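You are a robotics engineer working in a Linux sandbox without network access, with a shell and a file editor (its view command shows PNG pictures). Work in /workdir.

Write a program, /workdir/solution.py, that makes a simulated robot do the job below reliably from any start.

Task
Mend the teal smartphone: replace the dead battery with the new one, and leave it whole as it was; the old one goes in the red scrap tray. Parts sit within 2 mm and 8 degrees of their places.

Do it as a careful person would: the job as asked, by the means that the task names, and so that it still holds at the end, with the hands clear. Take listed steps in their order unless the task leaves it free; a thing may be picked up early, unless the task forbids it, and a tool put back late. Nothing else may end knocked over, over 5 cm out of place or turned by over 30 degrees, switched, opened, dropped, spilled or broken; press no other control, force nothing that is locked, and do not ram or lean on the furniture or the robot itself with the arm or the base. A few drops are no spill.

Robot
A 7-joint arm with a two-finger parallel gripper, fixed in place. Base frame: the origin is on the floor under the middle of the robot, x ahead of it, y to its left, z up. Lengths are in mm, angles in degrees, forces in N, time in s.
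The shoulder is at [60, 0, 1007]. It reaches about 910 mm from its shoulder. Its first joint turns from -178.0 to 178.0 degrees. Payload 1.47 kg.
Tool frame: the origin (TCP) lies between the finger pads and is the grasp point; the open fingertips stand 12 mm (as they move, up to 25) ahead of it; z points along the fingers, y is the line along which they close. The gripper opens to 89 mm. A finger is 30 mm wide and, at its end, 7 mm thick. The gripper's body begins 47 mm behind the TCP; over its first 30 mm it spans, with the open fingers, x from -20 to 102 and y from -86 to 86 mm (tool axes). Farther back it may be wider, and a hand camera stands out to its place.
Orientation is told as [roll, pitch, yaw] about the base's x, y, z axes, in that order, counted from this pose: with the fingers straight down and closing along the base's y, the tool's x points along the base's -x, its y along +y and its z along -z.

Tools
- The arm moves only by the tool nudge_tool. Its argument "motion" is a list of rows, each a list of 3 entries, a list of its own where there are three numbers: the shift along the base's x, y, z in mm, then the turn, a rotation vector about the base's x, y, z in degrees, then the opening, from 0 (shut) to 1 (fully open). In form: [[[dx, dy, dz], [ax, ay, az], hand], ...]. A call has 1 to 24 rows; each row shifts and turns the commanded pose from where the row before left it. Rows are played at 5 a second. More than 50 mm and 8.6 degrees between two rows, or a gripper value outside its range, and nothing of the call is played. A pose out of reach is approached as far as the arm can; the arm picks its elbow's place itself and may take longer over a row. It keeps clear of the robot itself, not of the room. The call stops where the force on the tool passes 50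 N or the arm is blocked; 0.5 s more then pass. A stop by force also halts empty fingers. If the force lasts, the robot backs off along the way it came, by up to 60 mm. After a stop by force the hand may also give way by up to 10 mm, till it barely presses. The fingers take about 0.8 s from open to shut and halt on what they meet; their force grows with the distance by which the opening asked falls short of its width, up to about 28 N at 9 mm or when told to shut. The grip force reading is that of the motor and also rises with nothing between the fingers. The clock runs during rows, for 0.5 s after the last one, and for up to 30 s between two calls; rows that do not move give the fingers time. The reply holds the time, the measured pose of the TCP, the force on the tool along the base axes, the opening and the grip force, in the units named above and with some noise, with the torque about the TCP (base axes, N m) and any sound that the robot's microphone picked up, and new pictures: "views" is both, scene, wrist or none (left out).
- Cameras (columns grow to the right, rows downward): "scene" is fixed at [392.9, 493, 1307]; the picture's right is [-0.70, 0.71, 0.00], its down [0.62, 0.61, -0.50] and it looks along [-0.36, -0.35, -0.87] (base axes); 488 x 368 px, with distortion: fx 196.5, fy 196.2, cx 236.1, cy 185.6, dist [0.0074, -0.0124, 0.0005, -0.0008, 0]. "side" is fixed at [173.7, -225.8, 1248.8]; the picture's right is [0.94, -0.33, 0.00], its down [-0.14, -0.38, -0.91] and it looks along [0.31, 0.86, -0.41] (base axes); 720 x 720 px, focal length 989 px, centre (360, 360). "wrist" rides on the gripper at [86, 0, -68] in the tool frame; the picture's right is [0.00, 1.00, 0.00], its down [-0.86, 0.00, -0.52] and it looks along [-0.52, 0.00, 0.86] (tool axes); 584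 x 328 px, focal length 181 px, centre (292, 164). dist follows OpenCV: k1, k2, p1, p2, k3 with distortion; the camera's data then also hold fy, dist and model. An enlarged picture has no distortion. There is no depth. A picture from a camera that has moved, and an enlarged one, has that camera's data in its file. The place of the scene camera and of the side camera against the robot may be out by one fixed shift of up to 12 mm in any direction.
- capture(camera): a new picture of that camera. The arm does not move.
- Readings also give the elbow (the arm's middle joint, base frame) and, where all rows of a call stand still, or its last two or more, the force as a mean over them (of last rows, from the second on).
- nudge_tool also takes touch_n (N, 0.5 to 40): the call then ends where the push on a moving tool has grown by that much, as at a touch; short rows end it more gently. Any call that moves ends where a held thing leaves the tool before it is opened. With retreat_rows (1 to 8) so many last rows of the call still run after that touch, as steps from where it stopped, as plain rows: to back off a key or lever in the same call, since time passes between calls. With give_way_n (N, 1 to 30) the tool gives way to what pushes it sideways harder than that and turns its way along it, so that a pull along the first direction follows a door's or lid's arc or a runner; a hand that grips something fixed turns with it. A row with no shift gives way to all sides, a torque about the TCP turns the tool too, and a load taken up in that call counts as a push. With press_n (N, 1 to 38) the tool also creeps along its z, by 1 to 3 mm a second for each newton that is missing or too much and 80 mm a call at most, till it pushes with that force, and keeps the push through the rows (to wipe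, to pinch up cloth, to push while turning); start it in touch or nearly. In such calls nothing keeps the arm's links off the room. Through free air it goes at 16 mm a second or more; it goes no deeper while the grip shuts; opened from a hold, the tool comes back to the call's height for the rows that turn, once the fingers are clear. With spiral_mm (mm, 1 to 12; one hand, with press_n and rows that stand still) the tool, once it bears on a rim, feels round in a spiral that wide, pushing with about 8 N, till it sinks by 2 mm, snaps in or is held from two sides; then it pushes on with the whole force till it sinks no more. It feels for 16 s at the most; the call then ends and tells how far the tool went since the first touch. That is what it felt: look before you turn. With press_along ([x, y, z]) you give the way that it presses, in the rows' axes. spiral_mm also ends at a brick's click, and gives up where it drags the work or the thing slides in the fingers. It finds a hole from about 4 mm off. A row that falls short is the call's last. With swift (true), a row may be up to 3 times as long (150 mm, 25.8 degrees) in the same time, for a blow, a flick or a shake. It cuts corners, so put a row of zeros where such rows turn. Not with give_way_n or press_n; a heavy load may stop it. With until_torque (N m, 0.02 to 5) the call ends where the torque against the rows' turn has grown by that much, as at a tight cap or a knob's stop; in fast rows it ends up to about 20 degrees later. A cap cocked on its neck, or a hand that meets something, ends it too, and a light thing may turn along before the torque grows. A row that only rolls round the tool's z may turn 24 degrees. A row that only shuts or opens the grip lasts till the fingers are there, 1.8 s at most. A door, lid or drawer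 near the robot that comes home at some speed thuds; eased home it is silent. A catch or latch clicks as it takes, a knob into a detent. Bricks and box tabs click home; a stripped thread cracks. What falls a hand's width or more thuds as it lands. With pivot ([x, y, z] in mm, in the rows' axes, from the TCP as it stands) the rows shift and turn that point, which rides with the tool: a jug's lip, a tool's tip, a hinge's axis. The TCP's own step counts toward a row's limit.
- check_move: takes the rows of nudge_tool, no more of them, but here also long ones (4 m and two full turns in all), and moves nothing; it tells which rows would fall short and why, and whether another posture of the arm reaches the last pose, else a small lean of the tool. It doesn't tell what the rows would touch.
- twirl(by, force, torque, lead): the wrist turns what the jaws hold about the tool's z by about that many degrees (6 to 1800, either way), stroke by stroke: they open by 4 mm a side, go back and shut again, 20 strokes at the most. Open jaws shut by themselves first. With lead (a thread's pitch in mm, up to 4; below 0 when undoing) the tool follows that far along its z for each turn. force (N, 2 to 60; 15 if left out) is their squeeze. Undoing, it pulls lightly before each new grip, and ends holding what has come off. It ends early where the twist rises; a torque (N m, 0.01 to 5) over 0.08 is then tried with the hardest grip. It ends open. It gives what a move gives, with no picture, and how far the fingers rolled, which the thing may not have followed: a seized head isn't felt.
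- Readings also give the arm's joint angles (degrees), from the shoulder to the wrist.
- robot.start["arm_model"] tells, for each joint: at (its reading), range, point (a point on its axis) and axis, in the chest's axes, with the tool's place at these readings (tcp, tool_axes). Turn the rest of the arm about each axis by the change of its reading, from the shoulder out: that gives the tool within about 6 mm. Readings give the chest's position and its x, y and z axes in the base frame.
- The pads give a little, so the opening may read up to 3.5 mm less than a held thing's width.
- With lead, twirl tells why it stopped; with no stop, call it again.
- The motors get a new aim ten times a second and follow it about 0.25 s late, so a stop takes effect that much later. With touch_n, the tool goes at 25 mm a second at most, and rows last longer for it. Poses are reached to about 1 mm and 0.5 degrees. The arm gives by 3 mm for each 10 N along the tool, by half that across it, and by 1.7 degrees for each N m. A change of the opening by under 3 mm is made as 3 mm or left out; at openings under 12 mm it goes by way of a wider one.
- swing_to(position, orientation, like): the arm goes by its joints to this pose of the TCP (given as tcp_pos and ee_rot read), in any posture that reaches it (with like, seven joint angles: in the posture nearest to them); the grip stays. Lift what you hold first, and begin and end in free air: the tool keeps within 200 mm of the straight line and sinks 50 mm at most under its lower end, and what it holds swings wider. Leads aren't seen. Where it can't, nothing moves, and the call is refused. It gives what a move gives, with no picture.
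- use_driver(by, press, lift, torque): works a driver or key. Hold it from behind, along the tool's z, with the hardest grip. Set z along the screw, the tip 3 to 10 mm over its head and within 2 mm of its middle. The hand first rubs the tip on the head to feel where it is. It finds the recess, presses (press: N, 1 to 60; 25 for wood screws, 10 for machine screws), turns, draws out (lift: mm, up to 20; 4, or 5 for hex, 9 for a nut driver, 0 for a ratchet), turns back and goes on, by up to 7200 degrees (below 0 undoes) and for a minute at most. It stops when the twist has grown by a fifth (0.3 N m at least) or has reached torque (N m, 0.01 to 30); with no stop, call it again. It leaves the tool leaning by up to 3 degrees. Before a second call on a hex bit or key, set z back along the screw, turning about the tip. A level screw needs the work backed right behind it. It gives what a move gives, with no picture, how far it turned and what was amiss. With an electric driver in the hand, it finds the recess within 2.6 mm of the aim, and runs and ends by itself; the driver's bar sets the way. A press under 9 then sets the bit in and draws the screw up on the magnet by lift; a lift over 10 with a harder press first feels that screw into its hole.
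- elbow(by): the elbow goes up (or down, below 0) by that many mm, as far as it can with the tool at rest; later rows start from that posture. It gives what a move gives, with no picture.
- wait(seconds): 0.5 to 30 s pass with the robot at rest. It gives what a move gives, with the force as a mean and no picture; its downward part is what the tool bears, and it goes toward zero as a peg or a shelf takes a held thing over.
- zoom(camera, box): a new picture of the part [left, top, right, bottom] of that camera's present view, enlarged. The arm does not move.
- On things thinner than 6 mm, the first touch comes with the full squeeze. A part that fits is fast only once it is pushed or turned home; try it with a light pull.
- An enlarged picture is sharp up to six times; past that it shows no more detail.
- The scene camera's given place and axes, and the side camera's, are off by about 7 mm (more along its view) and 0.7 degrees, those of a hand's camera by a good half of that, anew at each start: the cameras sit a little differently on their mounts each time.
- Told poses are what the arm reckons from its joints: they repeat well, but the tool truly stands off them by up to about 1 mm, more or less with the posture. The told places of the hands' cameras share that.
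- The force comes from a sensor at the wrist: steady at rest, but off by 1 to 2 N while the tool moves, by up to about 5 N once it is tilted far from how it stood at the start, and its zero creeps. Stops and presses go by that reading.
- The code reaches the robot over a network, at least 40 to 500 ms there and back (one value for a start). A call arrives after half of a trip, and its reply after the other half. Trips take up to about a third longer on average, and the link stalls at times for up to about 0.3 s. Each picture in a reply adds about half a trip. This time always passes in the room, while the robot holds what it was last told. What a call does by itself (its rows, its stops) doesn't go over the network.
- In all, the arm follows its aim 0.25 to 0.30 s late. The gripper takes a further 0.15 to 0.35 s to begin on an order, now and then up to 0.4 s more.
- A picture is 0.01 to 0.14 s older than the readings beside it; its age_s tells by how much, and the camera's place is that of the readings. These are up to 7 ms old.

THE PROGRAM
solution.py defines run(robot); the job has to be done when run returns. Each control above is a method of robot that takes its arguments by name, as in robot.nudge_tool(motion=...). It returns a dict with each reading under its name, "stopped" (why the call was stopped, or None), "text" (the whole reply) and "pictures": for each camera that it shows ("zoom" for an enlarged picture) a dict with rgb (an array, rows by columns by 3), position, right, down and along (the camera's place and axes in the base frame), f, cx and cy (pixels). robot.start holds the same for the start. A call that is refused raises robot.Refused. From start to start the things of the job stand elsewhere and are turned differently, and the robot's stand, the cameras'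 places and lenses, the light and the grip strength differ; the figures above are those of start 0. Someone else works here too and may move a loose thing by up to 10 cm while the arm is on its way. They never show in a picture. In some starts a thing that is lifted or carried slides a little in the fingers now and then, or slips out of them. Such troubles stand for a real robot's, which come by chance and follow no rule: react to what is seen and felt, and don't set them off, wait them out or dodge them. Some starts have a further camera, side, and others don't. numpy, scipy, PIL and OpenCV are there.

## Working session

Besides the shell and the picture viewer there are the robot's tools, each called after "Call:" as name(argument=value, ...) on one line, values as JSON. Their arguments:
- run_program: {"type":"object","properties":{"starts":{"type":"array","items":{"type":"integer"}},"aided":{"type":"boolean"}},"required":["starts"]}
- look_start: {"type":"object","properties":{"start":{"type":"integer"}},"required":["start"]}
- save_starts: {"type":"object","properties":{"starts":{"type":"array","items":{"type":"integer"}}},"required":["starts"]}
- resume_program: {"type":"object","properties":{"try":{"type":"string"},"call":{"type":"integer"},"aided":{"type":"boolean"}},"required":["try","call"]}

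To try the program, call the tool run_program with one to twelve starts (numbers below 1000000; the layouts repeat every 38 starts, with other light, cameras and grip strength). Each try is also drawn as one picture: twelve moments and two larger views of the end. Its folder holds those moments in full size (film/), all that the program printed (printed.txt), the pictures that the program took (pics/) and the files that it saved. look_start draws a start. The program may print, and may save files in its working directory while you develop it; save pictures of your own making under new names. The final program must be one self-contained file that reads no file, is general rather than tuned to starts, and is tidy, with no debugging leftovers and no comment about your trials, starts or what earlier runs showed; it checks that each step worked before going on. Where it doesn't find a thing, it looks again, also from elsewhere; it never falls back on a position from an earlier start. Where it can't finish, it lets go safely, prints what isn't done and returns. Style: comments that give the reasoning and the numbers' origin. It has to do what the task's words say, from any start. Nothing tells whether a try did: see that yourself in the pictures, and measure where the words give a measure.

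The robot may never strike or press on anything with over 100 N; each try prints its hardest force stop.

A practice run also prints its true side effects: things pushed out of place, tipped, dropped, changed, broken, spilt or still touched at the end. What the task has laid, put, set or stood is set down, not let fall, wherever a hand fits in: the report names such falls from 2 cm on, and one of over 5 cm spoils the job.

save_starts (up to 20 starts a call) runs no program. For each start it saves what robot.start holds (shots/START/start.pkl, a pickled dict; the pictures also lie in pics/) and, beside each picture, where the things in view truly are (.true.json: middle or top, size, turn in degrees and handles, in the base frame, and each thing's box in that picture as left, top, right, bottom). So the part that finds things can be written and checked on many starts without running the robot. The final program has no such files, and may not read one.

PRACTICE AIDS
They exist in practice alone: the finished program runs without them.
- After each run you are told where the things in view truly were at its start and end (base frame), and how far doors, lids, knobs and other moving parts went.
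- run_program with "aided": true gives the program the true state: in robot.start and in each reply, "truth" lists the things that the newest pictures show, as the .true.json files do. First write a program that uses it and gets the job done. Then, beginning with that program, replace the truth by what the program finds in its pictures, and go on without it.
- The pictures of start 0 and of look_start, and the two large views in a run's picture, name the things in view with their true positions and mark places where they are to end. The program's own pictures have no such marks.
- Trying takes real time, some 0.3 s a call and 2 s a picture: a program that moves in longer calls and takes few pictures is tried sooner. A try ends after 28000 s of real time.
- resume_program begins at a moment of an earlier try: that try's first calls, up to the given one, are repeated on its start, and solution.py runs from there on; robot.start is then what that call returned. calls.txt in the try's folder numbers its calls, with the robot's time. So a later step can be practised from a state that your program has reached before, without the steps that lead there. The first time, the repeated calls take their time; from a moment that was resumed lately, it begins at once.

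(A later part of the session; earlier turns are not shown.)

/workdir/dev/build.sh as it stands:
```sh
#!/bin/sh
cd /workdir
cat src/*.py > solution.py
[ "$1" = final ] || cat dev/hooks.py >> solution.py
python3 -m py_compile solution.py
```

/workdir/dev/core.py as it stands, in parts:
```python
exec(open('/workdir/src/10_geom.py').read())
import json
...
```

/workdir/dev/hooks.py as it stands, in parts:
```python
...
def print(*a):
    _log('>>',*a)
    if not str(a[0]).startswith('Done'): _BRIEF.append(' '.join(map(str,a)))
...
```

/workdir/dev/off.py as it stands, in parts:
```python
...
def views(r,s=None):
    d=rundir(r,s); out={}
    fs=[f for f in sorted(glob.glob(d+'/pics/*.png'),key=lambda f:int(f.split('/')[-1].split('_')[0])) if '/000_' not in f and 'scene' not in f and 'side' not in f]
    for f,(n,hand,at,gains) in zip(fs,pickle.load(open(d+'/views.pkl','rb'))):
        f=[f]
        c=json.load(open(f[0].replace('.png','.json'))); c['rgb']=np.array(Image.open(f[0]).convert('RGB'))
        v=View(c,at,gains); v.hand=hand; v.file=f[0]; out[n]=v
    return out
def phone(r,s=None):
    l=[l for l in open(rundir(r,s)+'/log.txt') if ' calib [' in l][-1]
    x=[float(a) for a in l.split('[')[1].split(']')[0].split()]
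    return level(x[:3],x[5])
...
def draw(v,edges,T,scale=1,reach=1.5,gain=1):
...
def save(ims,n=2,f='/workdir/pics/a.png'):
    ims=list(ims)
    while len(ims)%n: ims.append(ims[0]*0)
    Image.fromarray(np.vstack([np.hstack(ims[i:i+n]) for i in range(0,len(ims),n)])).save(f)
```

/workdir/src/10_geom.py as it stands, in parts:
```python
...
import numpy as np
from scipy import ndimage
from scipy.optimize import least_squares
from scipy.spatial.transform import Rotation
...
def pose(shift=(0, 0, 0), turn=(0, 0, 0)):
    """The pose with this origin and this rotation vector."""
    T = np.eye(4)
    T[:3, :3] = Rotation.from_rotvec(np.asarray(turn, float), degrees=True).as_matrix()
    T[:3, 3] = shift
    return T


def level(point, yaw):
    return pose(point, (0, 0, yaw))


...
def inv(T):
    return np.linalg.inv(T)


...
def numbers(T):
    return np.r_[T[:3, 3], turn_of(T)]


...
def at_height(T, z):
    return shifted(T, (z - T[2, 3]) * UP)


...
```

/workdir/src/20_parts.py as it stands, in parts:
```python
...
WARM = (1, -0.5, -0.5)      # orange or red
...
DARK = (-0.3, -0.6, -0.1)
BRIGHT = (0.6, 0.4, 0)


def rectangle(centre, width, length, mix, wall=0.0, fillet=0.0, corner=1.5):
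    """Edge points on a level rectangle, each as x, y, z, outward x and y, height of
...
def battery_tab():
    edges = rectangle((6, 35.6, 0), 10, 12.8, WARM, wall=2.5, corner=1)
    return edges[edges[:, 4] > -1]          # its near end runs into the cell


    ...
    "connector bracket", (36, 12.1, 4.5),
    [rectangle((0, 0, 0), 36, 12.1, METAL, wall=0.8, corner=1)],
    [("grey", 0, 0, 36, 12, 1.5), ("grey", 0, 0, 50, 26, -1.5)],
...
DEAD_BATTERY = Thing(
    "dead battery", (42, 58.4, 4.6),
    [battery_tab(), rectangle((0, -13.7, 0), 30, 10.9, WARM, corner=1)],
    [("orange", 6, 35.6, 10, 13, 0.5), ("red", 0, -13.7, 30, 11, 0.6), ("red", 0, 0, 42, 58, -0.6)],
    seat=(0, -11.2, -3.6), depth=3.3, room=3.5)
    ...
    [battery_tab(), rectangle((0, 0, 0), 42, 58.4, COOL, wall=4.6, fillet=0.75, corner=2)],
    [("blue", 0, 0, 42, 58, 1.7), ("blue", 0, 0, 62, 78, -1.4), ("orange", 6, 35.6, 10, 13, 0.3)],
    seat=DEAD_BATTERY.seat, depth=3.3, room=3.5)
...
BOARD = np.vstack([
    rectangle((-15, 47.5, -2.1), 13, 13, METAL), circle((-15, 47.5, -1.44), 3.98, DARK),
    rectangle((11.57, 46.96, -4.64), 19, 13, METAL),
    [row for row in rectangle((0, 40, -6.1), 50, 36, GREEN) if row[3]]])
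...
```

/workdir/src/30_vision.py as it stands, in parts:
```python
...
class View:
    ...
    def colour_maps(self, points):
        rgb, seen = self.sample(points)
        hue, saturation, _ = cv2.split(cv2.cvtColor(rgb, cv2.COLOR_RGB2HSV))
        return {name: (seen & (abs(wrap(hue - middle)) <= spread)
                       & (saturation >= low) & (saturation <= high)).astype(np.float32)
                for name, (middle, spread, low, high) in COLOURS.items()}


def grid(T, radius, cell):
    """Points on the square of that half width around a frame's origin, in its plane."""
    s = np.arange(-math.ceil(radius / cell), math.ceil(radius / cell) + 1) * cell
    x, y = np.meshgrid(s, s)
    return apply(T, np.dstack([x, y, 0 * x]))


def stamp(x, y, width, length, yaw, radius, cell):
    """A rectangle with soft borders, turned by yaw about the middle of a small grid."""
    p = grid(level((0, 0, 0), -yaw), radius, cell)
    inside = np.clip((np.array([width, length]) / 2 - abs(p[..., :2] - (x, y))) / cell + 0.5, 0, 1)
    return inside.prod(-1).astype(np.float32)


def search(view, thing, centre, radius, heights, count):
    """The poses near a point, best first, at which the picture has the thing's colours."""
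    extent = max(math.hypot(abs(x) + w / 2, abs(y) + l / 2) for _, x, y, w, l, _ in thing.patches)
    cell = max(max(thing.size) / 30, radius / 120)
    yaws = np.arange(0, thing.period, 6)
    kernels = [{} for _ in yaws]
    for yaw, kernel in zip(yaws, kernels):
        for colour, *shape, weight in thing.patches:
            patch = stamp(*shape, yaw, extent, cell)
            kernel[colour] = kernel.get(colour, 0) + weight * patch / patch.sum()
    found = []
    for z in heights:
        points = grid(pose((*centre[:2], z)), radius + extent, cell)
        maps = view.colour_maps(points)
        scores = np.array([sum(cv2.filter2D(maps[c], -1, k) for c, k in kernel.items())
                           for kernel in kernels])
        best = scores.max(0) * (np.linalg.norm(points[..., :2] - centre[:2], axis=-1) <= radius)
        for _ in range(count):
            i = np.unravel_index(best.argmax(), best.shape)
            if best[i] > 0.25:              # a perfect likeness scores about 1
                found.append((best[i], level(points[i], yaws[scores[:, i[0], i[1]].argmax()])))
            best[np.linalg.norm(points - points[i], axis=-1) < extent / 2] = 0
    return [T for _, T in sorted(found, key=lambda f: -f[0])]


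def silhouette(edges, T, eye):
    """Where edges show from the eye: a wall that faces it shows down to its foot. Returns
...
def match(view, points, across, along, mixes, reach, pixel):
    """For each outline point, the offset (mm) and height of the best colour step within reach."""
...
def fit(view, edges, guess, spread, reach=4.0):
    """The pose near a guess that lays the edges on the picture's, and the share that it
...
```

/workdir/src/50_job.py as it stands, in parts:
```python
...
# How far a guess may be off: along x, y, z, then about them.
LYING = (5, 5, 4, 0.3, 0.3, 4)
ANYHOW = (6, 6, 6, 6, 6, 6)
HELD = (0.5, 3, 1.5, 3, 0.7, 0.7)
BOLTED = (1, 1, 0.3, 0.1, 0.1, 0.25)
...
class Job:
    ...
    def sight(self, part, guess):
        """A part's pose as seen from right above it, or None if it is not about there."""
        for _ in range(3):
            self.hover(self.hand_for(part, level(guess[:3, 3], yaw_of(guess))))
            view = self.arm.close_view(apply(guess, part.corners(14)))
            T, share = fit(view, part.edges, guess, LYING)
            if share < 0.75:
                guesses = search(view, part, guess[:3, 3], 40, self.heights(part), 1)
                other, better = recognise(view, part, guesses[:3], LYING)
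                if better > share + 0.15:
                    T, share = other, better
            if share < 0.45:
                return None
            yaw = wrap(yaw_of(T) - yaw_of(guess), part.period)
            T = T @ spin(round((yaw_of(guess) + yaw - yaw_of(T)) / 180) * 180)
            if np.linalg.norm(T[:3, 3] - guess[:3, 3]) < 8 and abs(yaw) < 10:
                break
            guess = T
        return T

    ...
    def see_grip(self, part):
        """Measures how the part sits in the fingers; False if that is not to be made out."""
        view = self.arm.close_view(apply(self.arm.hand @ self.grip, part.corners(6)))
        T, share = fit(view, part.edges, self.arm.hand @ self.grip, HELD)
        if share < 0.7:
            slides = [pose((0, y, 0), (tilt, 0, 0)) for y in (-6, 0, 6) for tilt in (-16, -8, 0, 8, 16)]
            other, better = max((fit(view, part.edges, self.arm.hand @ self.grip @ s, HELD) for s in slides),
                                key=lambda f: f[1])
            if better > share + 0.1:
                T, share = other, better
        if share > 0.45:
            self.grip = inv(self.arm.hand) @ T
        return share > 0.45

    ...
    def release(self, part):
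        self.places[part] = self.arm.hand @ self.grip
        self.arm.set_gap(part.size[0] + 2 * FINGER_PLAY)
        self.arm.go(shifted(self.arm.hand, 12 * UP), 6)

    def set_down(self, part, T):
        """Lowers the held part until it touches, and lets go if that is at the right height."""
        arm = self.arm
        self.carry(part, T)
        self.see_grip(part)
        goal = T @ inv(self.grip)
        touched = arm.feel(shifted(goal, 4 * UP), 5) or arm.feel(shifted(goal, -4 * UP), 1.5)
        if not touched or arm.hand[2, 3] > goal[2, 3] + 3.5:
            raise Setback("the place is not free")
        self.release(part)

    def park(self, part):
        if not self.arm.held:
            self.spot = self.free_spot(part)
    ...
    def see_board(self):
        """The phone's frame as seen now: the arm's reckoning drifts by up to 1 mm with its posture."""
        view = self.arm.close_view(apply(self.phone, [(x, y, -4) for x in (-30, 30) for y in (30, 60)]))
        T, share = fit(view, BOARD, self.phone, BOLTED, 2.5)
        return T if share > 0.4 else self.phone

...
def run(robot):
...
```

```bash
cd /workdir && cat runs/021_start8/log.txt | grep -v ' st \[' | cut -c1-200; cat /tmp/t.py
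```

```text
     1 #5   spot None (0.31, 0.35, 36, 0.1)
    21 #9   spot [320.94 474.   763.47   0.     0.    44.75] (0.99, 1.0, 12, 0.02)
    35 #14  gains [1.31 1.37 1.39]
    35 #14  >> Done: find the phone
    61 #29  touch 15.27 F [ 0.09 -0.28  0.64]
    61 #29  ba max 3.0 rms 1.14 [-0.1 -0.1 -0.2  2.6  3.   0.2  0.9  0.   0.9 -1.  -1.9  1.3  0.7  0.7 -2.2 -0.9 -1.2 -1.2 -1.5  0.3  1.4 -0.5  1.  -0.5 -0.  -0.9  0.1 -0.8 -0.5  0.2 -0.2  0.9  1. ]
    61 #29  calib [317.96 474.29 778.74   0.     0.    45.07] cam [ -2.18   2.03 -10.14  -0.1    0.38   0.44] (1.0, 1.0, 45, 0.91)
    61 #29  >> Done: calibrate the hand camera
    66 #34  spot for cover [102.  -0. -31.   0.   0.  -0.]
    70 #37  sight cover [-0.08 -0.03 -0.03 -0.04  0.02  0.02] [0.91]
    76 #40    settle [ 0.18  0.21  0.06 -0.06 -0.02  0.21] F [-0.1  0.2  0.2]
    79 #42    settle [-0.53 -0.07 -0.04 -0.06 -0.02  0.11] F [0.  0.3 0.3]
    82 #44  heard pop
    82 #44  picked cover [ 0.43  0.3  -0.46  0.06  0.12 -0.11] 59.2
    86 #47  grip cover [ 0.41  0.04 -0.55  0.01 -0.03 -0.06] [0.95] 59.2
    95 #52  released cover [102.24   0.01 -31.03  -0.1    0.07   0.07]
    98 #55  sight cover [102.37   0.36 -31.22  -0.1    0.01   0.04] [0.93]
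    98 #55  >> Done: take off the cover
   102 #59  spot for coil plate [-96. -34. -33.   0.   0.  -0.]
   106 #62  sight coil plate [  0.15 -12.41  -2.19   0.08  -0.01  -0.01] (0.75, 0.75, 7, 0.59)
   112 #64    settle [ 0.3   0.25  0.14 -0.08  0.01  0.14] F [-0.1  0.2  0.3]
   116 #67    settle [-0.27  0.25  0.14 -0.08  0.01  0.14] F [0.1 0.3 0.1]
   120 #69  picked coil plate [ 0.27 -0.22 -0.24  0.08 -0.01 -0.14] 48.0
   123 #72  grip coil plate [ 0.4  -0.45  0.09  0.36 -0.14  0.3 ] [0.89] 48.0
   132 #77  released coil plate [-95.92 -33.68 -33.07  -0.14   0.06  -0.07]
   135 #80  sight coil plate [-95.54 -32.91 -33.47   0.06   0.03  -0.04] [0.93]
   135 #80  >> Done: take out the coil plate
   139 #84  spot for connector bracket [ -50.  -112.   -34.5    0.     0.    -0. ]
   143 #87  sight connector bracket [-0.1  26.7  -2.13  0.02 -0.   -0.07] [0.97]
   148 #89    settle [ 0.02  0.14 -0.06  0.08 -0.1   0.17] F [0.4 0.1 0.6]
   149 #90    settle [-0.26  0.22 -0.22  0.08 -0.15  0.08] F [ 0.4 -0.1  0.6]
   151 #91  heard pop
   152 #92  picked connector bracket [ 0.34 -0.06  0.08  0.22 -0.18  0.2 ] 36.0
   156 #95  grip connector bracket [ 0.48 -0.65 -0.72  2.19 -0.26 -0.06] [0.92] 36.0
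   165 #100 released connector bracket [ -49.72 -112.21  -33.86   -0.01   -0.17   -0.17]
   168 #103 sight connector bracket [ -49.22 -111.91  -35.82    0.     -0.18   -0.18] [1.0]
   168 #103 >> Done: take out the connector bracket
   172 #106 sight dead battery [-0.33 -5.44 -1.14 -0.01 -0.02  0.2 ] (0.59, 0.59, 13, 0.06)
   182 #111   settle [ 0.01  0.25 -0.77 -0.19 -0.08  0.03] F [0.3 0.1 0.4]
   184 #113   settle [-0.35 -0.38 -0.17  0.21  0.12  0.03] F [0.3 0.3 0. ]
   189 #115 >> Setback (put the dead battery in the scrap tray): the fingers did not close on it
   193 #119 sight dead battery [-0.48 -6.03 -1.21 -0.01 -0.06  0.23] (0.59, 0.61, 13, 0.06)
   200 #121   settle [ 0.25 -0.22  0.29  0.11  0.06  0.1 ] F [0.2 0.  0.2]
   203 #124   settle [-0.53 -0.15  0.19  0.11  0.06  0.1 ] F [ 0.  -0.1  0.3]
   207 #126 >> Setback (put the dead battery in the scrap tray): the fingers did not close on it
   212 #130 sight dead battery [-0.38 -6.21 -0.97 -0.02 -0.09  0.25] (0.59, 0.61, 13, 0.06)
   220 #133   settle [-0.35 -0.26 -0.44  0.02 -0.01 -0.02] F [0.3 0.  0.5]
   221 #134   settle [-0.27 -0.33 -0.24  0.02 -0.01 -0.02] F [0.3 0.1 0.2]
   225 #136 >> Setback (put the dead battery in the scrap tray): the fingers did not close on it
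   225 #136 >> Not done: put the dead battery in the scrap tray; fit the new battery; refit the connector bracket; refit the coil plate; refit the cover
exec(open('/workdir/dev/off.py').read())
V=views(21); P=phone(21)
def sides(v,T,e,reach):
    p,m,al,_=silhouette(e,T,v.eye); px=np.linalg.norm(p-v.eye,axis=1).mean()/v.focal
    off,st=match(v,p,m,al,e[:,7:],reach,px); out=(e[:,3:5]@T[:3,:2].T); off=off/(m*out).sum(1)
    r=[]
    for n in ((-1,0),(1,0),(0,1),(0,-1)):
        k=(e[:,3]==n[0])&(e[:,4]==n[1])
        if k.any(): r.append(f'{np.median((e[k,:2]@np.abs(n))+off[k]*sum(n)):.2f}({np.median(st[k]):.0f})')
    return ' '.join(r)
for n in (106,119,130):
    v=V[n]; B,q=fit(v,BOARD,P,BOLTED,2.5); T=B@pose(DEAD_BATTERY.seat); print(numbers(inv(P)@B),q)
    print('label',sides(v,T,rectangle((0,-10.3,0),30,13.5,(1,0,0)),2),'| tab',sides(v,T,rectangle((6,35.6,0),10,12.8,WARM),1.5),'| inner',sides(v,T,rectangle((0,0,0),37.5,52,DARK),1.5))
```

```bash
cd /workdir && cat > /tmp/u.py <<'EOF'
exec(open('/workdir/dev/off.py').read())
V=views(21); P=phone(21)
print(V.keys())
tab=rectangle((5.9,34.85,0),10.1,13.1,WARM,corner=1); tab=tab[tab[:,4]>-1]
E=np.vstack([tab,rectangle((0,-10.4,0),30.6,12.1,(1,-.3,0),corner=1),rectangle((0,-0.8,0),38.14,52,DARK,corner=2)])
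ims=[]
for n in (106,130):
    v=V[n]; T,q=fit(v,E,P@pose(DEAD_BATTERY.seat),LYING); print(numbers(inv(P)@T),q)
    ims.append(draw(v,E,T,1,1.5,1.3)[0])
print(ims[0].shape)
save(ims,1)
EOF
python3 /tmp/u.py
```

```text
dict_keys([2, 3, 4, 5, 8, 9, 14, 16, 18, 20, 22, 24, 32, 34, 37, 47, 55, 57, 59, 62, 72, 80, 82, 84, 87, 95, 103, 106, 119, 130])
[-0.42 -2.17  7.39  0.04 -0.   -0.02] 0.38181818181818183
[ -0.25 -11.88  -3.35  -0.04  -0.01  -0.03] 1.0
(328, 584, 3)
```

View /workdir/pics/a.png

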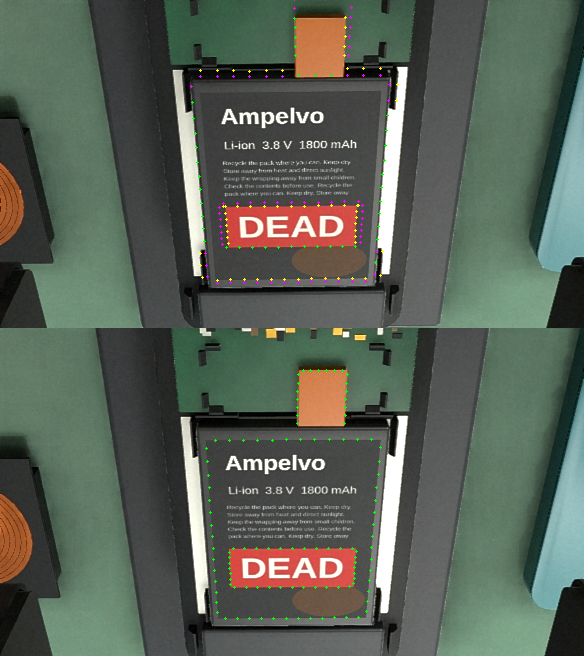

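```bash
cd /workdir && python3 - <<'EOF'
import re
def sub(f,a,b):
    s=open(f).read(); assert s.count(a)==1,(f,a,s.count(a)); open(f,'w').write(s.replace(a,b))
p='src/20_parts.py'
sub(p,"edges = rectangle((6, 35.6, 0), 10, 12.8, WARM, wall=2.5, corner=1)","edges = rectangle((5.9, 34.85, 0), 10.1, 13.1, WARM, corner=1)")
sub(p,"""    [battery_tab(), rectangle((0, -13.7, 0), 30, 10.9, WARM, corner=1)],
    [("orange", 6, 35.6, 10, 13, 0.5), ("red", 0, -13.7, 30, 11, 0.6), ("red", 0, 0, 42, 58, -0.6)],""",
"""    [battery_tab(), rectangle((0, -10.4, 0), 30.6, 12.1, RED, corner=1),
     rectangle((0, -0.8, 0), 38.1, 52, DARK, corner=2)],
    [("orange", 5.9, 35, 10, 13, 0.5), ("red", 0, -10.4, 30, 12, 0.8), ("red", 0, 0, 42, 58, -0.6)],""")
sub(p,'("orange", 6, 35.6, 10, 13, 0.3)','("orange", 5.9, 35, 10, 13, 0.3)')
sub(p,"BRIGHT = (0.6, 0.4, 0)\n","RED = (1, -0.3, 0)          # the red label, white lettering and all, against dark grey\n")
sub(p,"METAL, wall=0.8, corner=1)]","METAL, wall=0.3, corner=1)]")
j='src/50_job.py'
sub(j,"LYING = (5, 5, 4, 0.3, 0.3, 4)\n","RESTING = (5, 5, 0.15, 0.2, 0.2, 4)\nLYING = (5, 5, 4, 0.3, 0.3, 4)\n")
sub(j,"HELD = (0.5, 3, 1.5, 3, 0.7, 0.7)","HELD = (0.5, 1, 0.15, 0.3, 0.3, 0.5)\nSLID = (0.5, 3, 1.5, 3, 0.7, 0.7)")
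sub(j,"""            T, share = fit(view, part.edges, guess, LYING)
""","""            T, share = max((fit(view, part.edges, guess, RESTING, reach) for reach in (1.5, 4)), key=lambda f: f[1])
""")
sub(j,"""        T, share = fit(view, part.edges, self.arm.hand @ self.grip, HELD)
""","""        T, share = fit(view, part.edges, self.arm.hand @ self.grip, HELD, 1.5)
""")
sub(j,"self.arm.hand @ self.grip @ s, HELD)","self.arm.hand @ self.grip @ s, SLID)")
sub(j,"""        self.release(part)

    def park""","""        self.release(part)
        self.places[part] = at_height(self.places[part], T[2, 3])

    def park""")
sub(j,"""            T, share = fit(view, BOARD""" if False else "T, share = fit(view, BOARD, self.phone, BOLTED, 2.5)","T, share = fit(view, BOARD, self.phone, BOLTED, 1.5)")
EOF
dev/build.sh
```

```text
(no output)
```

Call:
run_program(starts=[8])

```text
start 8: the program ran to its end; ended at 472 s after 212 calls; force stops 0; side effects: none; picture: runs/022_start8/film.png
truly, at the start (base frame, mm): new battery middle [233.0, 279.0, 754.0], turned 26.0 degrees; smartphone cover middle [318.0, 474.0, 775.0], turned 45.0 degrees; red scrap tray top [166.0, 407.0, 744.0], turned 45.0 degrees; battery rest middle [236.0, 274.0, 746.0], turned 26.0 degrees; scrap tray middle [166.0, 407.0, 752.0], turned 45.0 degrees
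truly, at the end (base frame, mm): new battery middle [233.0, 279.0, 754.0], turned 26.0 degrees; coil plate middle [274.0, 383.0, 743.0], turned 45.0 degrees; connector bracket middle [314.0, 351.0, 742.0], turned 45.0 degrees; smartphone cover middle [390.0, 547.0, 744.0], turned 45.0 degrees; dead battery middle [183.0, 428.0, 746.0], turned 30.0 degrees; red scrap tray top [166.0, 407.0, 744.0], turned 45.0 degrees; scrap tray middle [166.0, 407.0, 752.0], turned 45.0 degrees; battery rest middle [236.0, 274.0, 746.0], turned 26.0 degrees; smartphone leaflet middle [160.0, 653.0, 873.0], turned 44.0 degrees
Setback (put the dead battery in the scrap tray): it slipped out of the fingers | Setback (put the dead battery in the scrap tray): it is not to be seen | Setback (put the dead battery in the scrap tray): it is not to be seen | Not done: put the dead battery in the scrap tray; fit the new battery; refit the connector bracket; refit the coil plate; refit the cover cpu 168
```

```bash
cd /workdir && cat $(ls -d runs/* | tail -1)/log.txt | grep -v ' st \[' | cut -c1-200 | sed -n '22,200p'
```

```text
   120 #72    settle [ 0.59  0.41 -0.28  0.17 -0.    0.02] F [ 0.3 -0.3  0.2]
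   124 #74  picked coil plate [-0.62 -0.29 -0.02 -0.07  0.1  -0.02] 48.0
   127 #77  grip coil plate [ 0.21 -0.77 -0.06  0.06  0.07 -0.08] [0.87] 48.0
   136 #82  released coil plate [-95.53 -33.71 -32.91  -0.14   0.07  -0.14]
   139 #85  sight coil plate [-95.37 -33.   -33.06  -0.04   0.07  -0.1 ] [0.91, 0.91]
   139 #85  >> Done: take out the coil plate
   142 #89  spot for connector bracket [-90.  -84.  -34.5   0.    0.    0. ]
   147 #92  sight connector bracket [ 0.16 26.58 -1.81  0.01  0.    0.02] [0.95, 0.95]
   152 #95    settle [ 0.2   0.48  0.3   0.09 -0.14 -0.24] F [0.2 0.1 0.7]
   160 #102   settle [ 0.34 -0.53 -0.03  0.09  0.16  0.11] F [0.2 0.1 0.4]
   163 #104 heard pop
   163 #104 picked connector bracket [ 0.16  0.19  0.2  -0.09  0.   -0.12] 36.0
   166 #107 grip connector bracket [ 0.32  0.25  0.18 -0.06 -0.   -0.14] [0.87] 36.0
   176 #112 released connector bracket [-89.85 -83.85 -34.73   0.04  -0.09   0.05]
   178 #115 sight connector bracket [-89.57 -83.49 -34.52   0.04  -0.09  -0.07] [1.0, 1.0]
   178 #115 >> Done: take out the connector bracket
   182 #118 sight dead battery [  0.2  -11.76  -3.62   0.     0.02  -0.02] [1.0, 1.0]
   188 #121   settle [-0.46  0.    0.7   0.1  -0.02 -0.25] F [0.1 0.1 0.1]
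   189 #122   settle [ 0.67 -0.28 -0.09  0.1  -0.02  0.25] F [0.2 0.1 0.2]
   193 #124 picked dead battery [ 0.21 -0.04  0.5  -0.09 -0.08 -0.25] 42.0
   196 #128 tray [-154.37   59.88  -13.93    0.02   -0.01   -0.14] [0.5, 0.49]
   200 #129 STOP stopped in row 11: the held thing left the tool; the commanded pose is now the measured one
   200 #129 >> Setback (put the dead battery in the scrap tray): it slipped out of the fingers
   205 #133 sight dead battery None (0.1, 0.42, 14, 0.06)
   224 #137 sight dead battery None (0.06, 0.1, 14, 0.08)
   228 #139 sight dead battery None (0.12, 0.15, 14, 0.12)
   233 #141 sight dead battery None (0.24, 0.39, 14, 0.1)
   258 #147 sight dead battery None (0.06, 0.13, 14, 0.05)
   262 #149 sight dead battery None (0.11, 0.15, 14, 0.05)
   268 #151 sight dead battery None (0.07, 0.14, 14, 0.11)
   285 #156 sight dead battery None (0.05, 0.14, 14, 0.07)
   290 #158 sight dead battery None (0.1, 0.15, 14, 0.08)
   295 #160 sight dead battery None (0.24, 0.37, 14, 0.06)
   315 #164 sight dead battery None (0.06, 0.16, 14, 0.04)
   319 #166 sight dead battery None (0.15, 0.15, 14, 0.06)
   325 #168 sight dead battery None (0.29, 0.4, 14, 0.07)
   325 #168 >> Setback (put the dead battery in the scrap tray): it is not to be seen
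   334 #171 sight dead battery None (0.09, 0.45, 14, 0.07)
   354 #176 sight dead battery None (0.09, 0.15, 14, 0.08)
   359 #178 sight dead battery None (0.06, 0.12, 14, 0.05)
   364 #180 sight dead battery None (0.24, 0.39, 14, 0.07)
   389 #185 sight dead battery None (0.11, 0.14, 14, 0.03)
   394 #187 sight dead battery None (0.05, 0.11, 14, 0.04)
   399 #189 sight dead battery None (0.06, 0.15, 14, 0.09)
   423 #199 sight dead battery None (0.05, 0.12, 14, 0.09)
   428 #201 sight dead battery None (0.14, 0.14, 14, 0.05)
   433 #203 sight dead battery None (0.25, 0.4, 14, 0.1)
   454 #207 sight dead battery None (0.08, 0.17, 14, 0.05)
   460 #209 sight dead battery None (0.1, 0.15, 14, 0.03)
   465 #211 sight dead battery None (0.28, 0.37, 14, 0.05)
   465 #211 >> Setback (put the dead battery in the scrap tray): it is not to be seen
   465 #211 >> Not done: put the dead battery in the scrap tray; fit the new battery; refit the connector bracket; refit the coil plate; refit the cover
```

View /workdir/runs/022_start8/film.png

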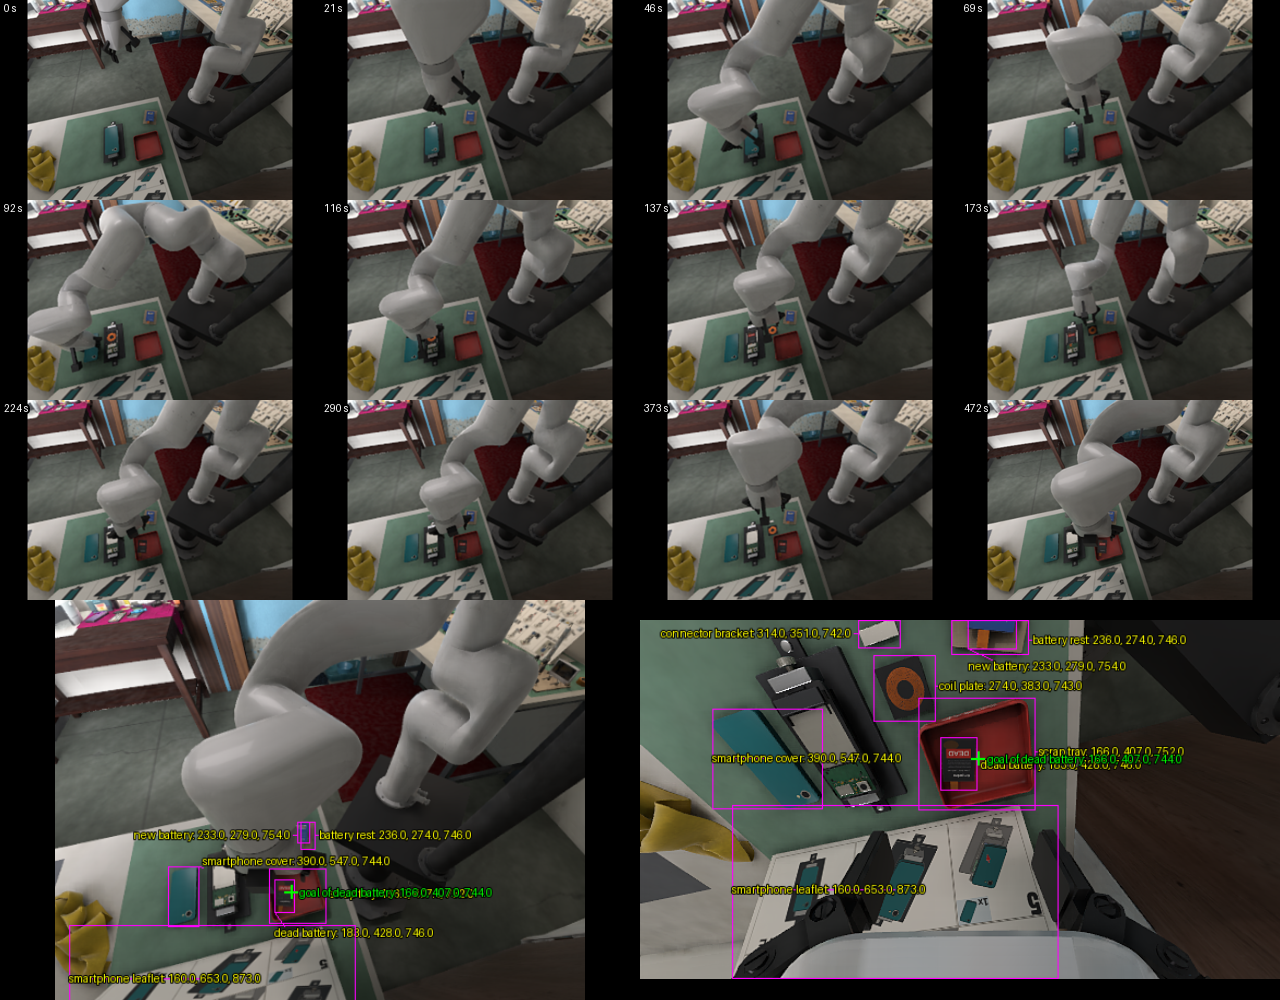

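```bash
cd /workdir && grep -E '^(12[3-9]|13[0-3]) ' runs/022_start8/joints.txt; ls runs/022_start8/pics | sed -n '28,40p'; sed -n '124,132p' runs/022_start8/calls.txt | cut -c1-300
```

```text
123 nudge_tool [326.1, 465.8, 795.5] [-0.1, 0.1, -44.7] [55.6, 26.1, 4.9, 112.4, -3.0, 41.7, -73.1] [156.1, 148.0, 1247.0]
124 nudge_tool [326.4, 466.4, 805.4] [0.0, 0.1, -44.6] [55.5, 25.1, 5.0, 112.1, -2.9, 42.9, -73.1] [153.0, 143.9, 1250.1]
125 nudge_tool [326.5, 466.0, 808.7] [-0.1, 0.1, -44.7] [55.4, 24.7, 5.1, 112.0, -2.9, 43.5, -73.2] [153.0, 143.2, 1250.9]
126 nudge_tool [326.0, 466.9, 809.6] [-0.1, 0.1, -44.7] [55.5, 24.7, 5.1, 111.9, -2.9, 43.6, -73.1] [151.9, 142.9, 1251.0]
129 nudge_tool [186.1, 411.8, 809.5] [0.2, -0.1, -121.7] [75.0, 8.0, -2.0, 136.4, 0.2, 35.8, 14.7] [85.8, 88.9, 1290.0]
130 nudge_tool [186.2, 412.4, 829.0] [0.2, -0.1, -121.6] [74.8, 5.5, -1.8, 135.6, 0.0, 39.1, 14.7] [83.0, 77.0, 1294.0]
131 nudge_tool [186.2, 412.3, 828.8] [0.2, -0.1, -121.6] [74.8, 5.5, -1.8, 135.6, 0.0, 39.1, 14.7] [83.0, 77.0, 1294.0]
132 nudge_tool [186.6, 411.3, 829.0] [0.2, -0.1, -122.1] [74.8, 5.4, -1.8, 135.7, 0.0, 39.1, 15.1] [83.0, 76.2, 1293.9]
026_zoom.png
029_zoom.json
029_zoom.png
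032_zoom.json
032_zoom.png
042_wrist.json
042_wrist.png
044_wrist.json
044_wrist.png
048_zoom.json
048_zoom.png
064_zoom.json
064_zoom.png
124 193.2 s nudge_tool
125 194.5 s nudge_tool
126 195.6 s nudge_tool
127 195.9 s capture
128 196.8 s zoom
129 200.0 s nudge_tool
130 201.3 s nudge_tool
131 203.6 s nudge_tool
132 204.8 s nudge_tool
```

```bash
cd /workdir && cat > /tmp/u.py <<'EOF'
exec(open('/workdir/dev/off.py').read())
V=views(22); P=phone(22)
print(V.keys())
ims=[np.clip(V[n].rgb*1.3,0,255).astype(np.uint8) for n in (127,128,133,135,141,171) if n in V]
print([(n,numbers(inv(P)@V[n].hand)) for n in (127,128,133,135,141,171) if n in V])
save(ims,2)
EOF
python3 /tmp/u.py
```

```text
dict_keys([2, 3, 4, 5, 8, 9, 14, 16, 18, 20, 22, 24, 32, 34, 37, 50, 58, 60, 62, 65, 77, 85, 87, 89, 92, 107, 115, 118, 127, 128, 133, 135, 137, 139, 141, 145, 147, 149, 151, 154, 156, 158, 160, 162, 164, 166, 168, 171, 174, 176, 178, 180, 183, 185, 187, 189, 197, 199, 201, 203, 205, 207, 209, 211])
[(127, array([  0.73, -10.91,  30.66,   0.1 ,   0.1 ,   0.24])), (128, array([  0.73, -10.91,  30.66,   0.1 ,   0.1 ,   0.24])), (133, array([-137.09,   48.49,   50.06,   -0.22,   -0.1 ,  -77.16])), (135, array([-50.4 , -20.55, 139.76,   0.3 ,  -0.  ,  -0.06])), (141, array([-130.72,   57.39,   49.76,   -0.14,    0.02,  164.94])), (171, array([-137.16,   48.56,   50.06,    0.07,    0.08,  -76.96]))]
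```

View /workdir/pics/a.png

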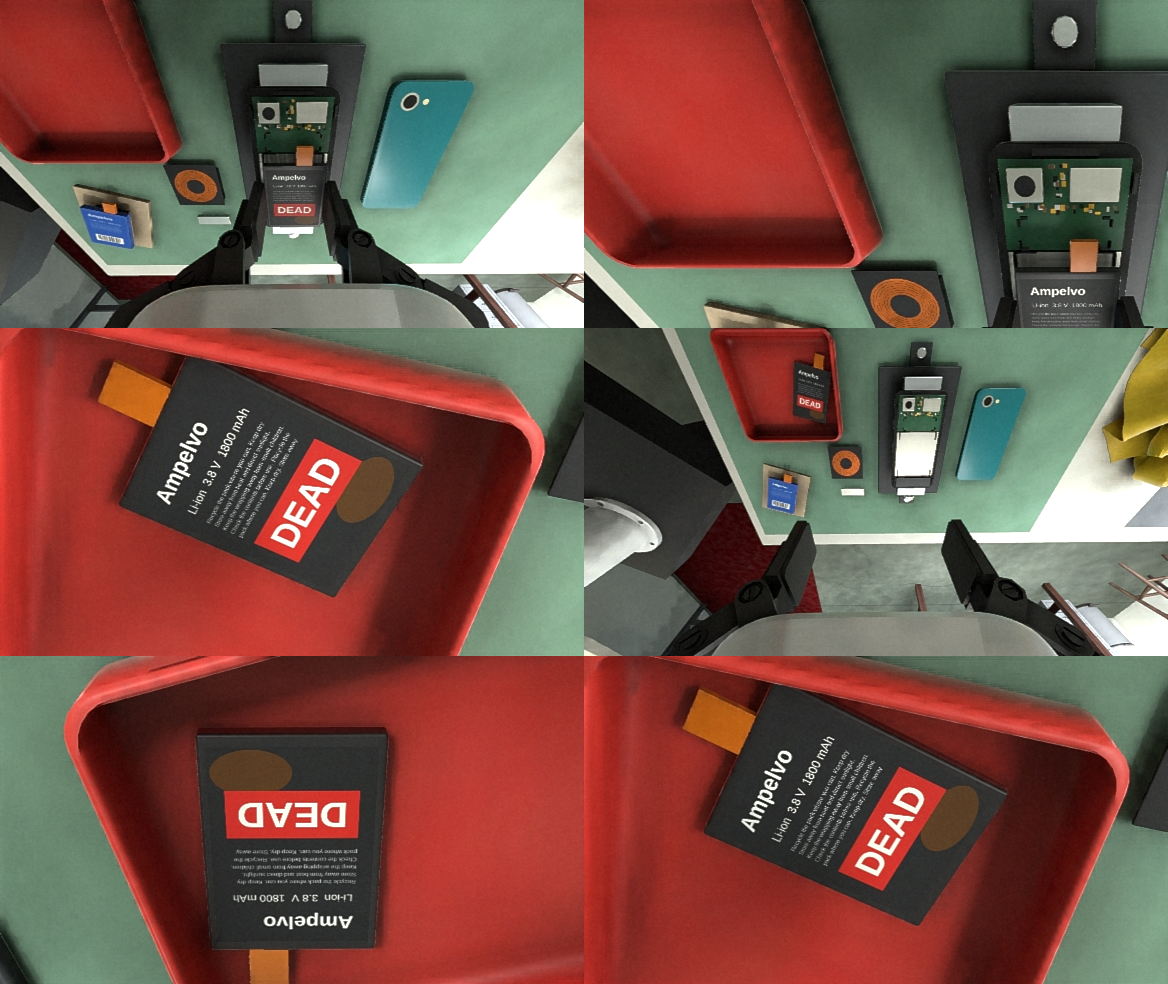

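```bash
cd /workdir && python3 - <<'EOF'
def sub(f,a,b):
    s=open(f).read(); assert s.count(a)==1,(f,a,s.count(a)); open(f,'w').write(s.replace(a,b))
p='src/20_parts.py'
sub(p,"10.1, 13.1, WARM, corner=1)","10.1, 13.1, AMBER, corner=1)")
sub(p,"RED = (1,","AMBER = (0.3, 0.7, -1)      # orange, against the red tray too\nRED = (1,")
sub(p,"""    [("orange", 5.9, 35, 10, 13, 0.5), ("red", 0, -10.4, 30, 12, 0.8), ("red", 0, 0, 42, 58, -0.6)],""",
"""    [("orange", 5.9, 35, 10, 13, 0.3), ("red", 0, -10.4, 30, 12, 0.7), ("red", 0, 0, 42, 58, -0.5),
     ("grey", 0, 0, 42, 58, 0.45), ("grey", 0, -10.4, 30, 12, -0.3)],""")
EOF
cat > /tmp/u.py <<'EOF'
exec(open('/workdir/dev/off.py').read())
V=views(22); P=phone(22)
mat=P[2,3]-39
for n in (133,141,171,135,145,127):
    v=V[n]; t=time.time()
    wide='wrist' in v.file
    c=P[:3,3] if wide else v.hand[:3,3]
    G=search(v,DEAD_BATTERY,c,330 if wide else 40,mat+4.6+np.array([0,24] if wide else [0,12,24,35]),2 if wide else 1)
    print(n,time.time()-t)
    for g in G[:4]:
        T,q=fit(v,DEAD_BATTERY.edges,g,RESTING,4); T2,q2=fit(v,DEAD_BATTERY.edges,T,LYING,2);T3,q3=fit(v,DEAD_BATTERY.edges,g,LYING,6)
        print('  ',numbers(inv(P)@g)[[0,1,2,5]],round(q,2),numbers(inv(P)@T2)[[0,1,2,5]],round(q2,2),round(q3,2))
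EOF
python3 /tmp/u.py
```

```text
133 4.283853054046631
   [-131.58   56.74  -34.4   -15.06] 0.39 [-129.19   56.69  -30.56  -15.18] 0.51 0.4
   [-124.69   58.11  -22.4   -15.06] 0.39 [-123.71   58.76  -19.78  -14.93] 0.41 0.42
   [-137.07   67.76  -10.4  -135.06] 0.12 [-138.83   65.2   -11.06 -130.63] 0.13 0.13
   [-131.56   70.51    0.6  -135.06] 0.14 [-131.4    70.13    0.55 -134.55] 0.13 0.12
141 4.282062292098999
   [-129.34   58.77  -34.4   -15.06] 0.37 [-129.93   57.32  -30.7   -15.26] 0.42 0.27
   [-149.99   57.41  -22.4  -129.06] 0.09 [-147.87   59.33  -24.25 -131.65] 0.11 0.09
   [-149.99   54.66  -10.4  -135.06] 0.11 [-151.     53.96   -9.5  -133.59] 0.14 0.11
   [-148.62   53.28    0.6  -141.06] 0.12 [-152.33   50.8    -0.1  -134.23] 0.12 0.13
171 3.9202380180358887
   [-130.27   55.43  -34.4   -15.06] 0.39 [-129.12   56.63  -30.52  -15.2 ] 0.51 0.48
   [-124.76   58.18  -22.4   -15.06] 0.35 [-123.66   58.71  -19.7   -14.88] 0.41 0.45
   [-137.14   67.83  -10.4  -135.06] 0.12 [-138.38   65.38   -9.92 -130.35] 0.12 0.13
   [-131.63   70.58    0.6  -135.06] 0.12 [-131.04   70.35    1.26 -134.82] 0.13 0.09
135 10.722957849502563
   [-130.23   56.53  -34.4   -15.06] 0.56 [-127.26   58.54  -23.54  -15.49] 0.62 0.58
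   [-175.3  -275.94  -10.4  -105.06] 0.19 [-176.79 -280.78   -8.39 -111.38] 0.19 0.2
   [-105.      7.89  -10.4  -165.06] 0.24 [-103.57    3.36   -7.54 -166.38] 0.26 0.28
   [-105.      4.    -34.4  -141.06] 0.26 [ -99.57    5.02  -31.86 -141.61] 0.27 0.29
145 10.91336727142334
   [-106.95    2.06  -34.4  -171.06] 0.27 [-106.89    0.03  -25.74 -174.11] 0.29 0.25
   [-108.89    4.    -10.4  -171.06] 0.27 [-108.04    1.68  -12.6  -172.96] 0.27 0.27
   [-149.67   60.44  -34.4  -123.06] 0.19 [-149.63   60.44  -32.07 -125.12] 0.21 0.21
   [-130.27    9.86  -10.4  -135.06] 0.19 [-131.12    8.36  -11.86 -131.44] 0.18 0.24
127 13.079335927963257
   [-243.16  -91.14  -10.4    80.94] 0.15 [-250.28  -73.52  -10.2    91.18] 0.15 0.15
   [-103.06   -1.84  -34.4  -135.06] 0.27 [-105.49   -4.07  -38.2  -133.94] 0.25 0.26
   [-243.2  -126.14  -10.4    92.94] 0.15 [-249.54 -128.93   -9.99   90.43] 0.15 0.15
   [-287.91 -108.59  -34.4    44.94] 0.16 [-292.62 -132.28  -39.01   11.44] 0.21 0.17
```

```bash
cd /workdir && cat > /tmp/u.py <<'EOF'
exec(open('/workdir/dev/off.py').read())
import cProfile,pstats
V=views(22); P=phone(22)
mat=P[2,3]-39
v=V[135]
cProfile.run("search(v,DEAD_BATTERY,P[:3,3],330,mat+4.6+np.array([0,24]),2)",'/tmp/prof')
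pstats.Stats('/tmp/prof').sort_stats('tottime').print_stats(5)
print(cv2.__version__, cv2.getNumThreads())
EOF
python3 /tmp/u.py | tail -14; uptime; ps aux --sort=-%cpu | head -4
```

```text
         26353 function calls in 11.704 seconds

   Ordered by: internal time
   List reduced from 96 to 5 due to restriction <5>

   ncalls  tottime  percall  cumtime  percall filename:lineno(function)
      360   11.218    0.031   11.218    0.031 {filter2D}
     1513    0.246    0.000    0.246    0.000 {built-in method numpy.array}
      120    0.040    0.000   11.261    0.094 {built-in method builtins.sum}
      610    0.028    0.000    0.028    0.000 {method 'reduce' of 'numpy.ufunc' objects}
      304    0.025    0.000    0.025    0.000 <string>:37(apply)


4.12.0 2
 18:26:58 up  1:41,  0 users,  load average: 0.61, 0.42, 0.24
USER       PID %CPU %MEM    VSZ   RSS TTY      STAT START   TIME COMMAND
root      2911  0.2  0.0      0     0 ?        I    18:16   0:01 [kdamond.0]
root         1  0.1  0.2  61952 11120 ?        S<Ll 16:45   0:10 /process_api --firecracker-init --addr 0.0.0.0:2024 --max-ws-buffer-size 32768 --block-local-connections --log-vsock-port 5002 --control-vsock-port 5001 --listen-vsock-port 2024 --tcp-readiness-only --auth-required
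```

```bash
cd /workdir && python3 - <<'EOF'
def sub(f,a,b):
    s=open(f).read(); assert s.count(a)==1,(f,a,s.count(a)); open(f,'w').write(s.replace(a,b))
v='src/30_vision.py'
s=open(v).read()
a=s.index("    kernels = [{} for _ in yaws]"); b=s.index("        for _ in range(count):")
s=s[:a]+"""    kernels = {}
    for colour, *shape, weight in thing.patches:
        # Turned by half a turn, since a convolution turns it back.
        patch = np.array([stamp(*shape, yaw + 180, extent, cell) for yaw in yaws])
        kernels[colour] = kernels.get(colour, 0) + weight * patch / patch.sum((1, 2), keepdims=True)
    found, rim = [], math.ceil(extent / cell)
    for z in heights:
        points = grid(pose((*centre[:2], z)), radius + extent, cell)
        maps = view.colour_maps(points)
        scores = sum(signal.fftconvolve(maps[c][None], k, "valid", axes=(1, 2)) for c, k in kernels.items())
        points = points[rim:-rim, rim:-rim]
        best = scores.max(0) * (np.linalg.norm(points[..., :2] - centre[:2], axis=-1) <= radius)
"""+s[b:]
open(v,'w').write(s)
sub('src/10_geom.py',"from scipy import ndimage\n","from scipy import ndimage, signal\n")
sub('src/20_parts.py',"rectangle((0, -0.8, 0), 38.1, 52, DARK, corner=2)]","rectangle((0, 0, 0), 42, 58.4, DARK, wall=4.6, fillet=0.75, corner=8)]")
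EOF
cat > /tmp/u.py <<'EOF'
exec(open('/workdir/dev/off.py').read())
V=views(22); P=phone(22)
mat=P[2,3]-39
for n in (118,133,141,171,135,145,154,162):
    v=V[n]; t=time.time()
    wide='wrist' in v.file
    c=P[:3,3] if wide else v.hand[:3,3]
    G=search(v,DEAD_BATTERY,c,330 if wide else 40,mat+4.6+np.array([0,24] if wide else [0,12,24,35]),2 if wide else 1)
    print(n,time.time()-t)
    if n==118: G=[P@pose(DEAD_BATTERY.seat)]+G
    for g in G[:3]:
        T,q=fit(v,DEAD_BATTERY.edges,g,RESTING,4); T2,q2=fit(v,DEAD_BATTERY.edges,T,LYING,2);T3,q3=fit(v,DEAD_BATTERY.edges,g,LYING,6)
        print('  ',numbers(inv(P)@g)[[0,1,2,5]],round(q,2),numbers(inv(P)@T2)[[0,1,2,5]],round(q2,2),round(q3,2))
ims=[]
for n,g in ((118,P@pose(DEAD_BATTERY.seat)),(133,P@level((-129.2,56.7,-30.5),-15.2)),(141,P@level((-129.2,56.7,-30.5),-15.2)),(145,P@level((-129.2,56.7,-30.5),-15.2))):
    T,q=fit(V[n],DEAD_BATTERY.edges,g,RESTING,1.5); ims.append(draw(V[n],DEAD_BATTERY.edges,T,1,1.5,1.3)[0]); print(q)
save(ims)
EOF
python3 /tmp/u.py
```

```text
118 0.4060852527618408
   [  0.  -11.2  -3.6   0. ] 0.79 [  0.2  -11.91  -3.82  -0.05] 0.79 0.79
   [-0.43 -9.75  0.6   2.94] 0.51 [  0.19 -11.88  -3.78  -0.05] 0.8 0.8
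   [  0.94 -16.63 -10.4    2.94] 0.49 [  0.2  -11.94  -3.88  -0.06] 0.79 0.79
133 0.2783496379852295
   [-131.58   56.74  -34.4   -15.06] 0.48 [-129.18   56.68  -30.6   -15.13] 0.75 0.75
   [-124.69   58.11  -22.4   -15.06] 0.41 [-129.1    56.69  -30.44  -15.13] 0.75 0.75
   [-137.07   67.76  -10.4  -135.06] 0.09 [-134.66   68.17   -8.18 -136.97] 0.08 0.1
141 0.29456329345703125
   [-129.34   58.77  -34.4   -15.06] 0.57 [-129.86   57.51  -31.1   -15.26] 0.6 0.6
   [-149.99   57.41  -22.4  -129.06] 0.09 [-150.78   56.26  -22.68 -126.33] 0.11 0.11
   [-149.99   54.66  -10.4  -135.06] 0.14 [-151.96   52.53   -7.41 -131.23] 0.11 0.14
171 0.28751659393310547
   [-130.27   55.43  -34.4   -15.06] 0.49 [-129.12   56.62  -30.54  -15.13] 0.77 0.78
   [-124.76   58.18  -22.4   -15.06] 0.42 [-129.04   56.62  -30.38  -15.13] 0.77 0.77
   [-137.14   67.83  -10.4  -135.06] 0.09 [-136.11   67.28   -8.5  -133.84] 0.08 0.08
135 1.4632806777954102
   [-130.23   56.53  -34.4   -15.06] 0.75 [-128.87   57.89  -29.83  -15.05] 0.75 0.75
   [-175.3  -275.94  -10.4  -105.06] 0.18 [-173.88 -272.32  -11.66 -109.98] 0.18 0.18
   [-105.      7.89  -10.4  -165.06] 0.25 [-102.85    3.04   -7.3  -167.1 ] 0.27 0.25
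145 0.7188796997070312
   [-106.95    2.06  -34.4  -171.06] 0.28 [-107.39    0.59  -21.46 -173.27] 0.3 0.3
   [-108.89    4.    -10.4  -171.06] 0.32 [-108.22    2.58   -9.92 -172.78] 0.31 0.31
   [-149.67   60.44  -34.4  -123.06] 0.22 [-151.92   57.49  -40.24 -119.49] 0.19 0.19
154 1.2552518844604492
   [-130.23   56.53  -34.4   -15.06] 0.76 [-128.98   56.63  -31.78  -15.36] 0.78 0.78
   [-110.84    2.06  -34.4  -171.06] 0.3 [-106.1     0.34  -15.23 -166.03] 0.3 0.3
   [-103.05    5.94  -10.4  -171.06] 0.25 [-102.73    1.06  -12.35 -170.17] 0.32 0.29
162 0.7130472660064697
   [-130.22   60.42  -34.4   -15.06] 0.8 [-130.28   58.7   -33.32  -14.97] 0.8 0.8
   [ -99.17   -1.84  -10.4  -171.06] 0.34 [ -96.84   -5.51   -6.49 -169.36] 0.31 0.32
   [-108.89    4.    -34.4  -171.06] 0.35 [-108.12    0.81  -34.07 -172.34] 0.33 0.35
0.7924528301886793
0.7547169811320755
0.6037735849056604
0.4528301886792453
```

```bash
cd /workdir && cat > /tmp/u.py <<'EOF'
exec(open('/workdir/dev/off.py').read())
V=views(22); P=phone(22)
def sides(v,T,e,reach):
    p,m,al,_=silhouette(e,T,v.eye); px=np.linalg.norm(p-v.eye,axis=1).mean()/v.focal
    off,st=match(v,p,m,al,e[:,7:],reach,px); out=(e[:,3:5]@T[:3,:2].T); off=off/(m*out).sum(1)
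    r=[]
    for n in ((-1,0),(1,0),(0,1),(0,-1)):
        k=(e[:,3]==n[0])&(e[:,4]==n[1])
        if k.any(): r.append(f'{np.median((e[k,:2]@np.abs(n))+off[k]*sum(n)):.2f}({np.median(st[k]):.0f})')
    return ' '.join(r)
for n,g in ((118,P@pose(DEAD_BATTERY.seat)),(133,P@level((-129.2,56.7,-30.5),-15.2)),(141,P@level((-129.2,56.7,-30.5),-15.2)),(171,P@level((-129.2,56.7,-30.5),-15.2))):
    v=V[n];T,q=fit(v,DEAD_BATTERY.edges,g,RESTING,1.5); print(n,numbers(inv(P)@T))
    print('label',sides(v,T,rectangle((0,-10.4,0),30.6,12.1,RED),1.2),'| tab',sides(v,T,battery_tab(),1.2),'| out',sides(v,T,rectangle((0,0,0),42,58.4,DARK,wall=4.6,fillet=.75,corner=8),1.2),'| R',sides(v,T,rectangle((0,0,0),42,58.4,(-1,0,0),wall=4.6,fillet=.75,corner=8),1.2))
EOF
python3 /tmp/u.py
```

```text
118 [  0.19 -11.78  -3.63  -0.     0.02  -0.05]
label -15.26(71) 15.29(68) -4.37(74) -16.45(71) | tab 0.87(30) 10.96(31) 41.42(21) | out -20.96(109) 20.91(195) 29.83(59) -28.92(2) | R -20.96(109) 20.91(192) 29.83(49) -28.90(1)
133 [-129.14   56.68  -30.51   -0.03   -0.03  -15.14]
label -15.35(80) 15.24(85) -4.27(81) -16.50(80) | tab 1.11(33) 10.92(18) 41.40(32) | out -20.94(23) 21.11(12) 28.13(10) -29.70(12) | R -20.95(52) 21.10(21) 28.11(28) -29.70(37)
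141 [-129.95   57.22  -30.51   -0.      0.    -15.27]
label -15.31(77) 15.31(73) -4.34(79) -16.45(84) | tab 0.93(27) 10.85(22) 39.35(0) | out -20.85(8) 20.88(10) 27.91(25) -29.93(18) | R -20.88(21) 20.88(27) 27.93(51) -29.93(27)
171 [-129.09   56.62  -30.5    -0.02   -0.01  -15.14]
label -15.34(73) 15.25(78) -4.27(75) -16.51(74) | tab 1.07(31) 10.94(17) 41.41(30) | out -20.94(21) 21.10(12) 28.15(10) -29.70(11) | R -20.96(47) 21.10(20) 28.12(25) -29.70(34)
```

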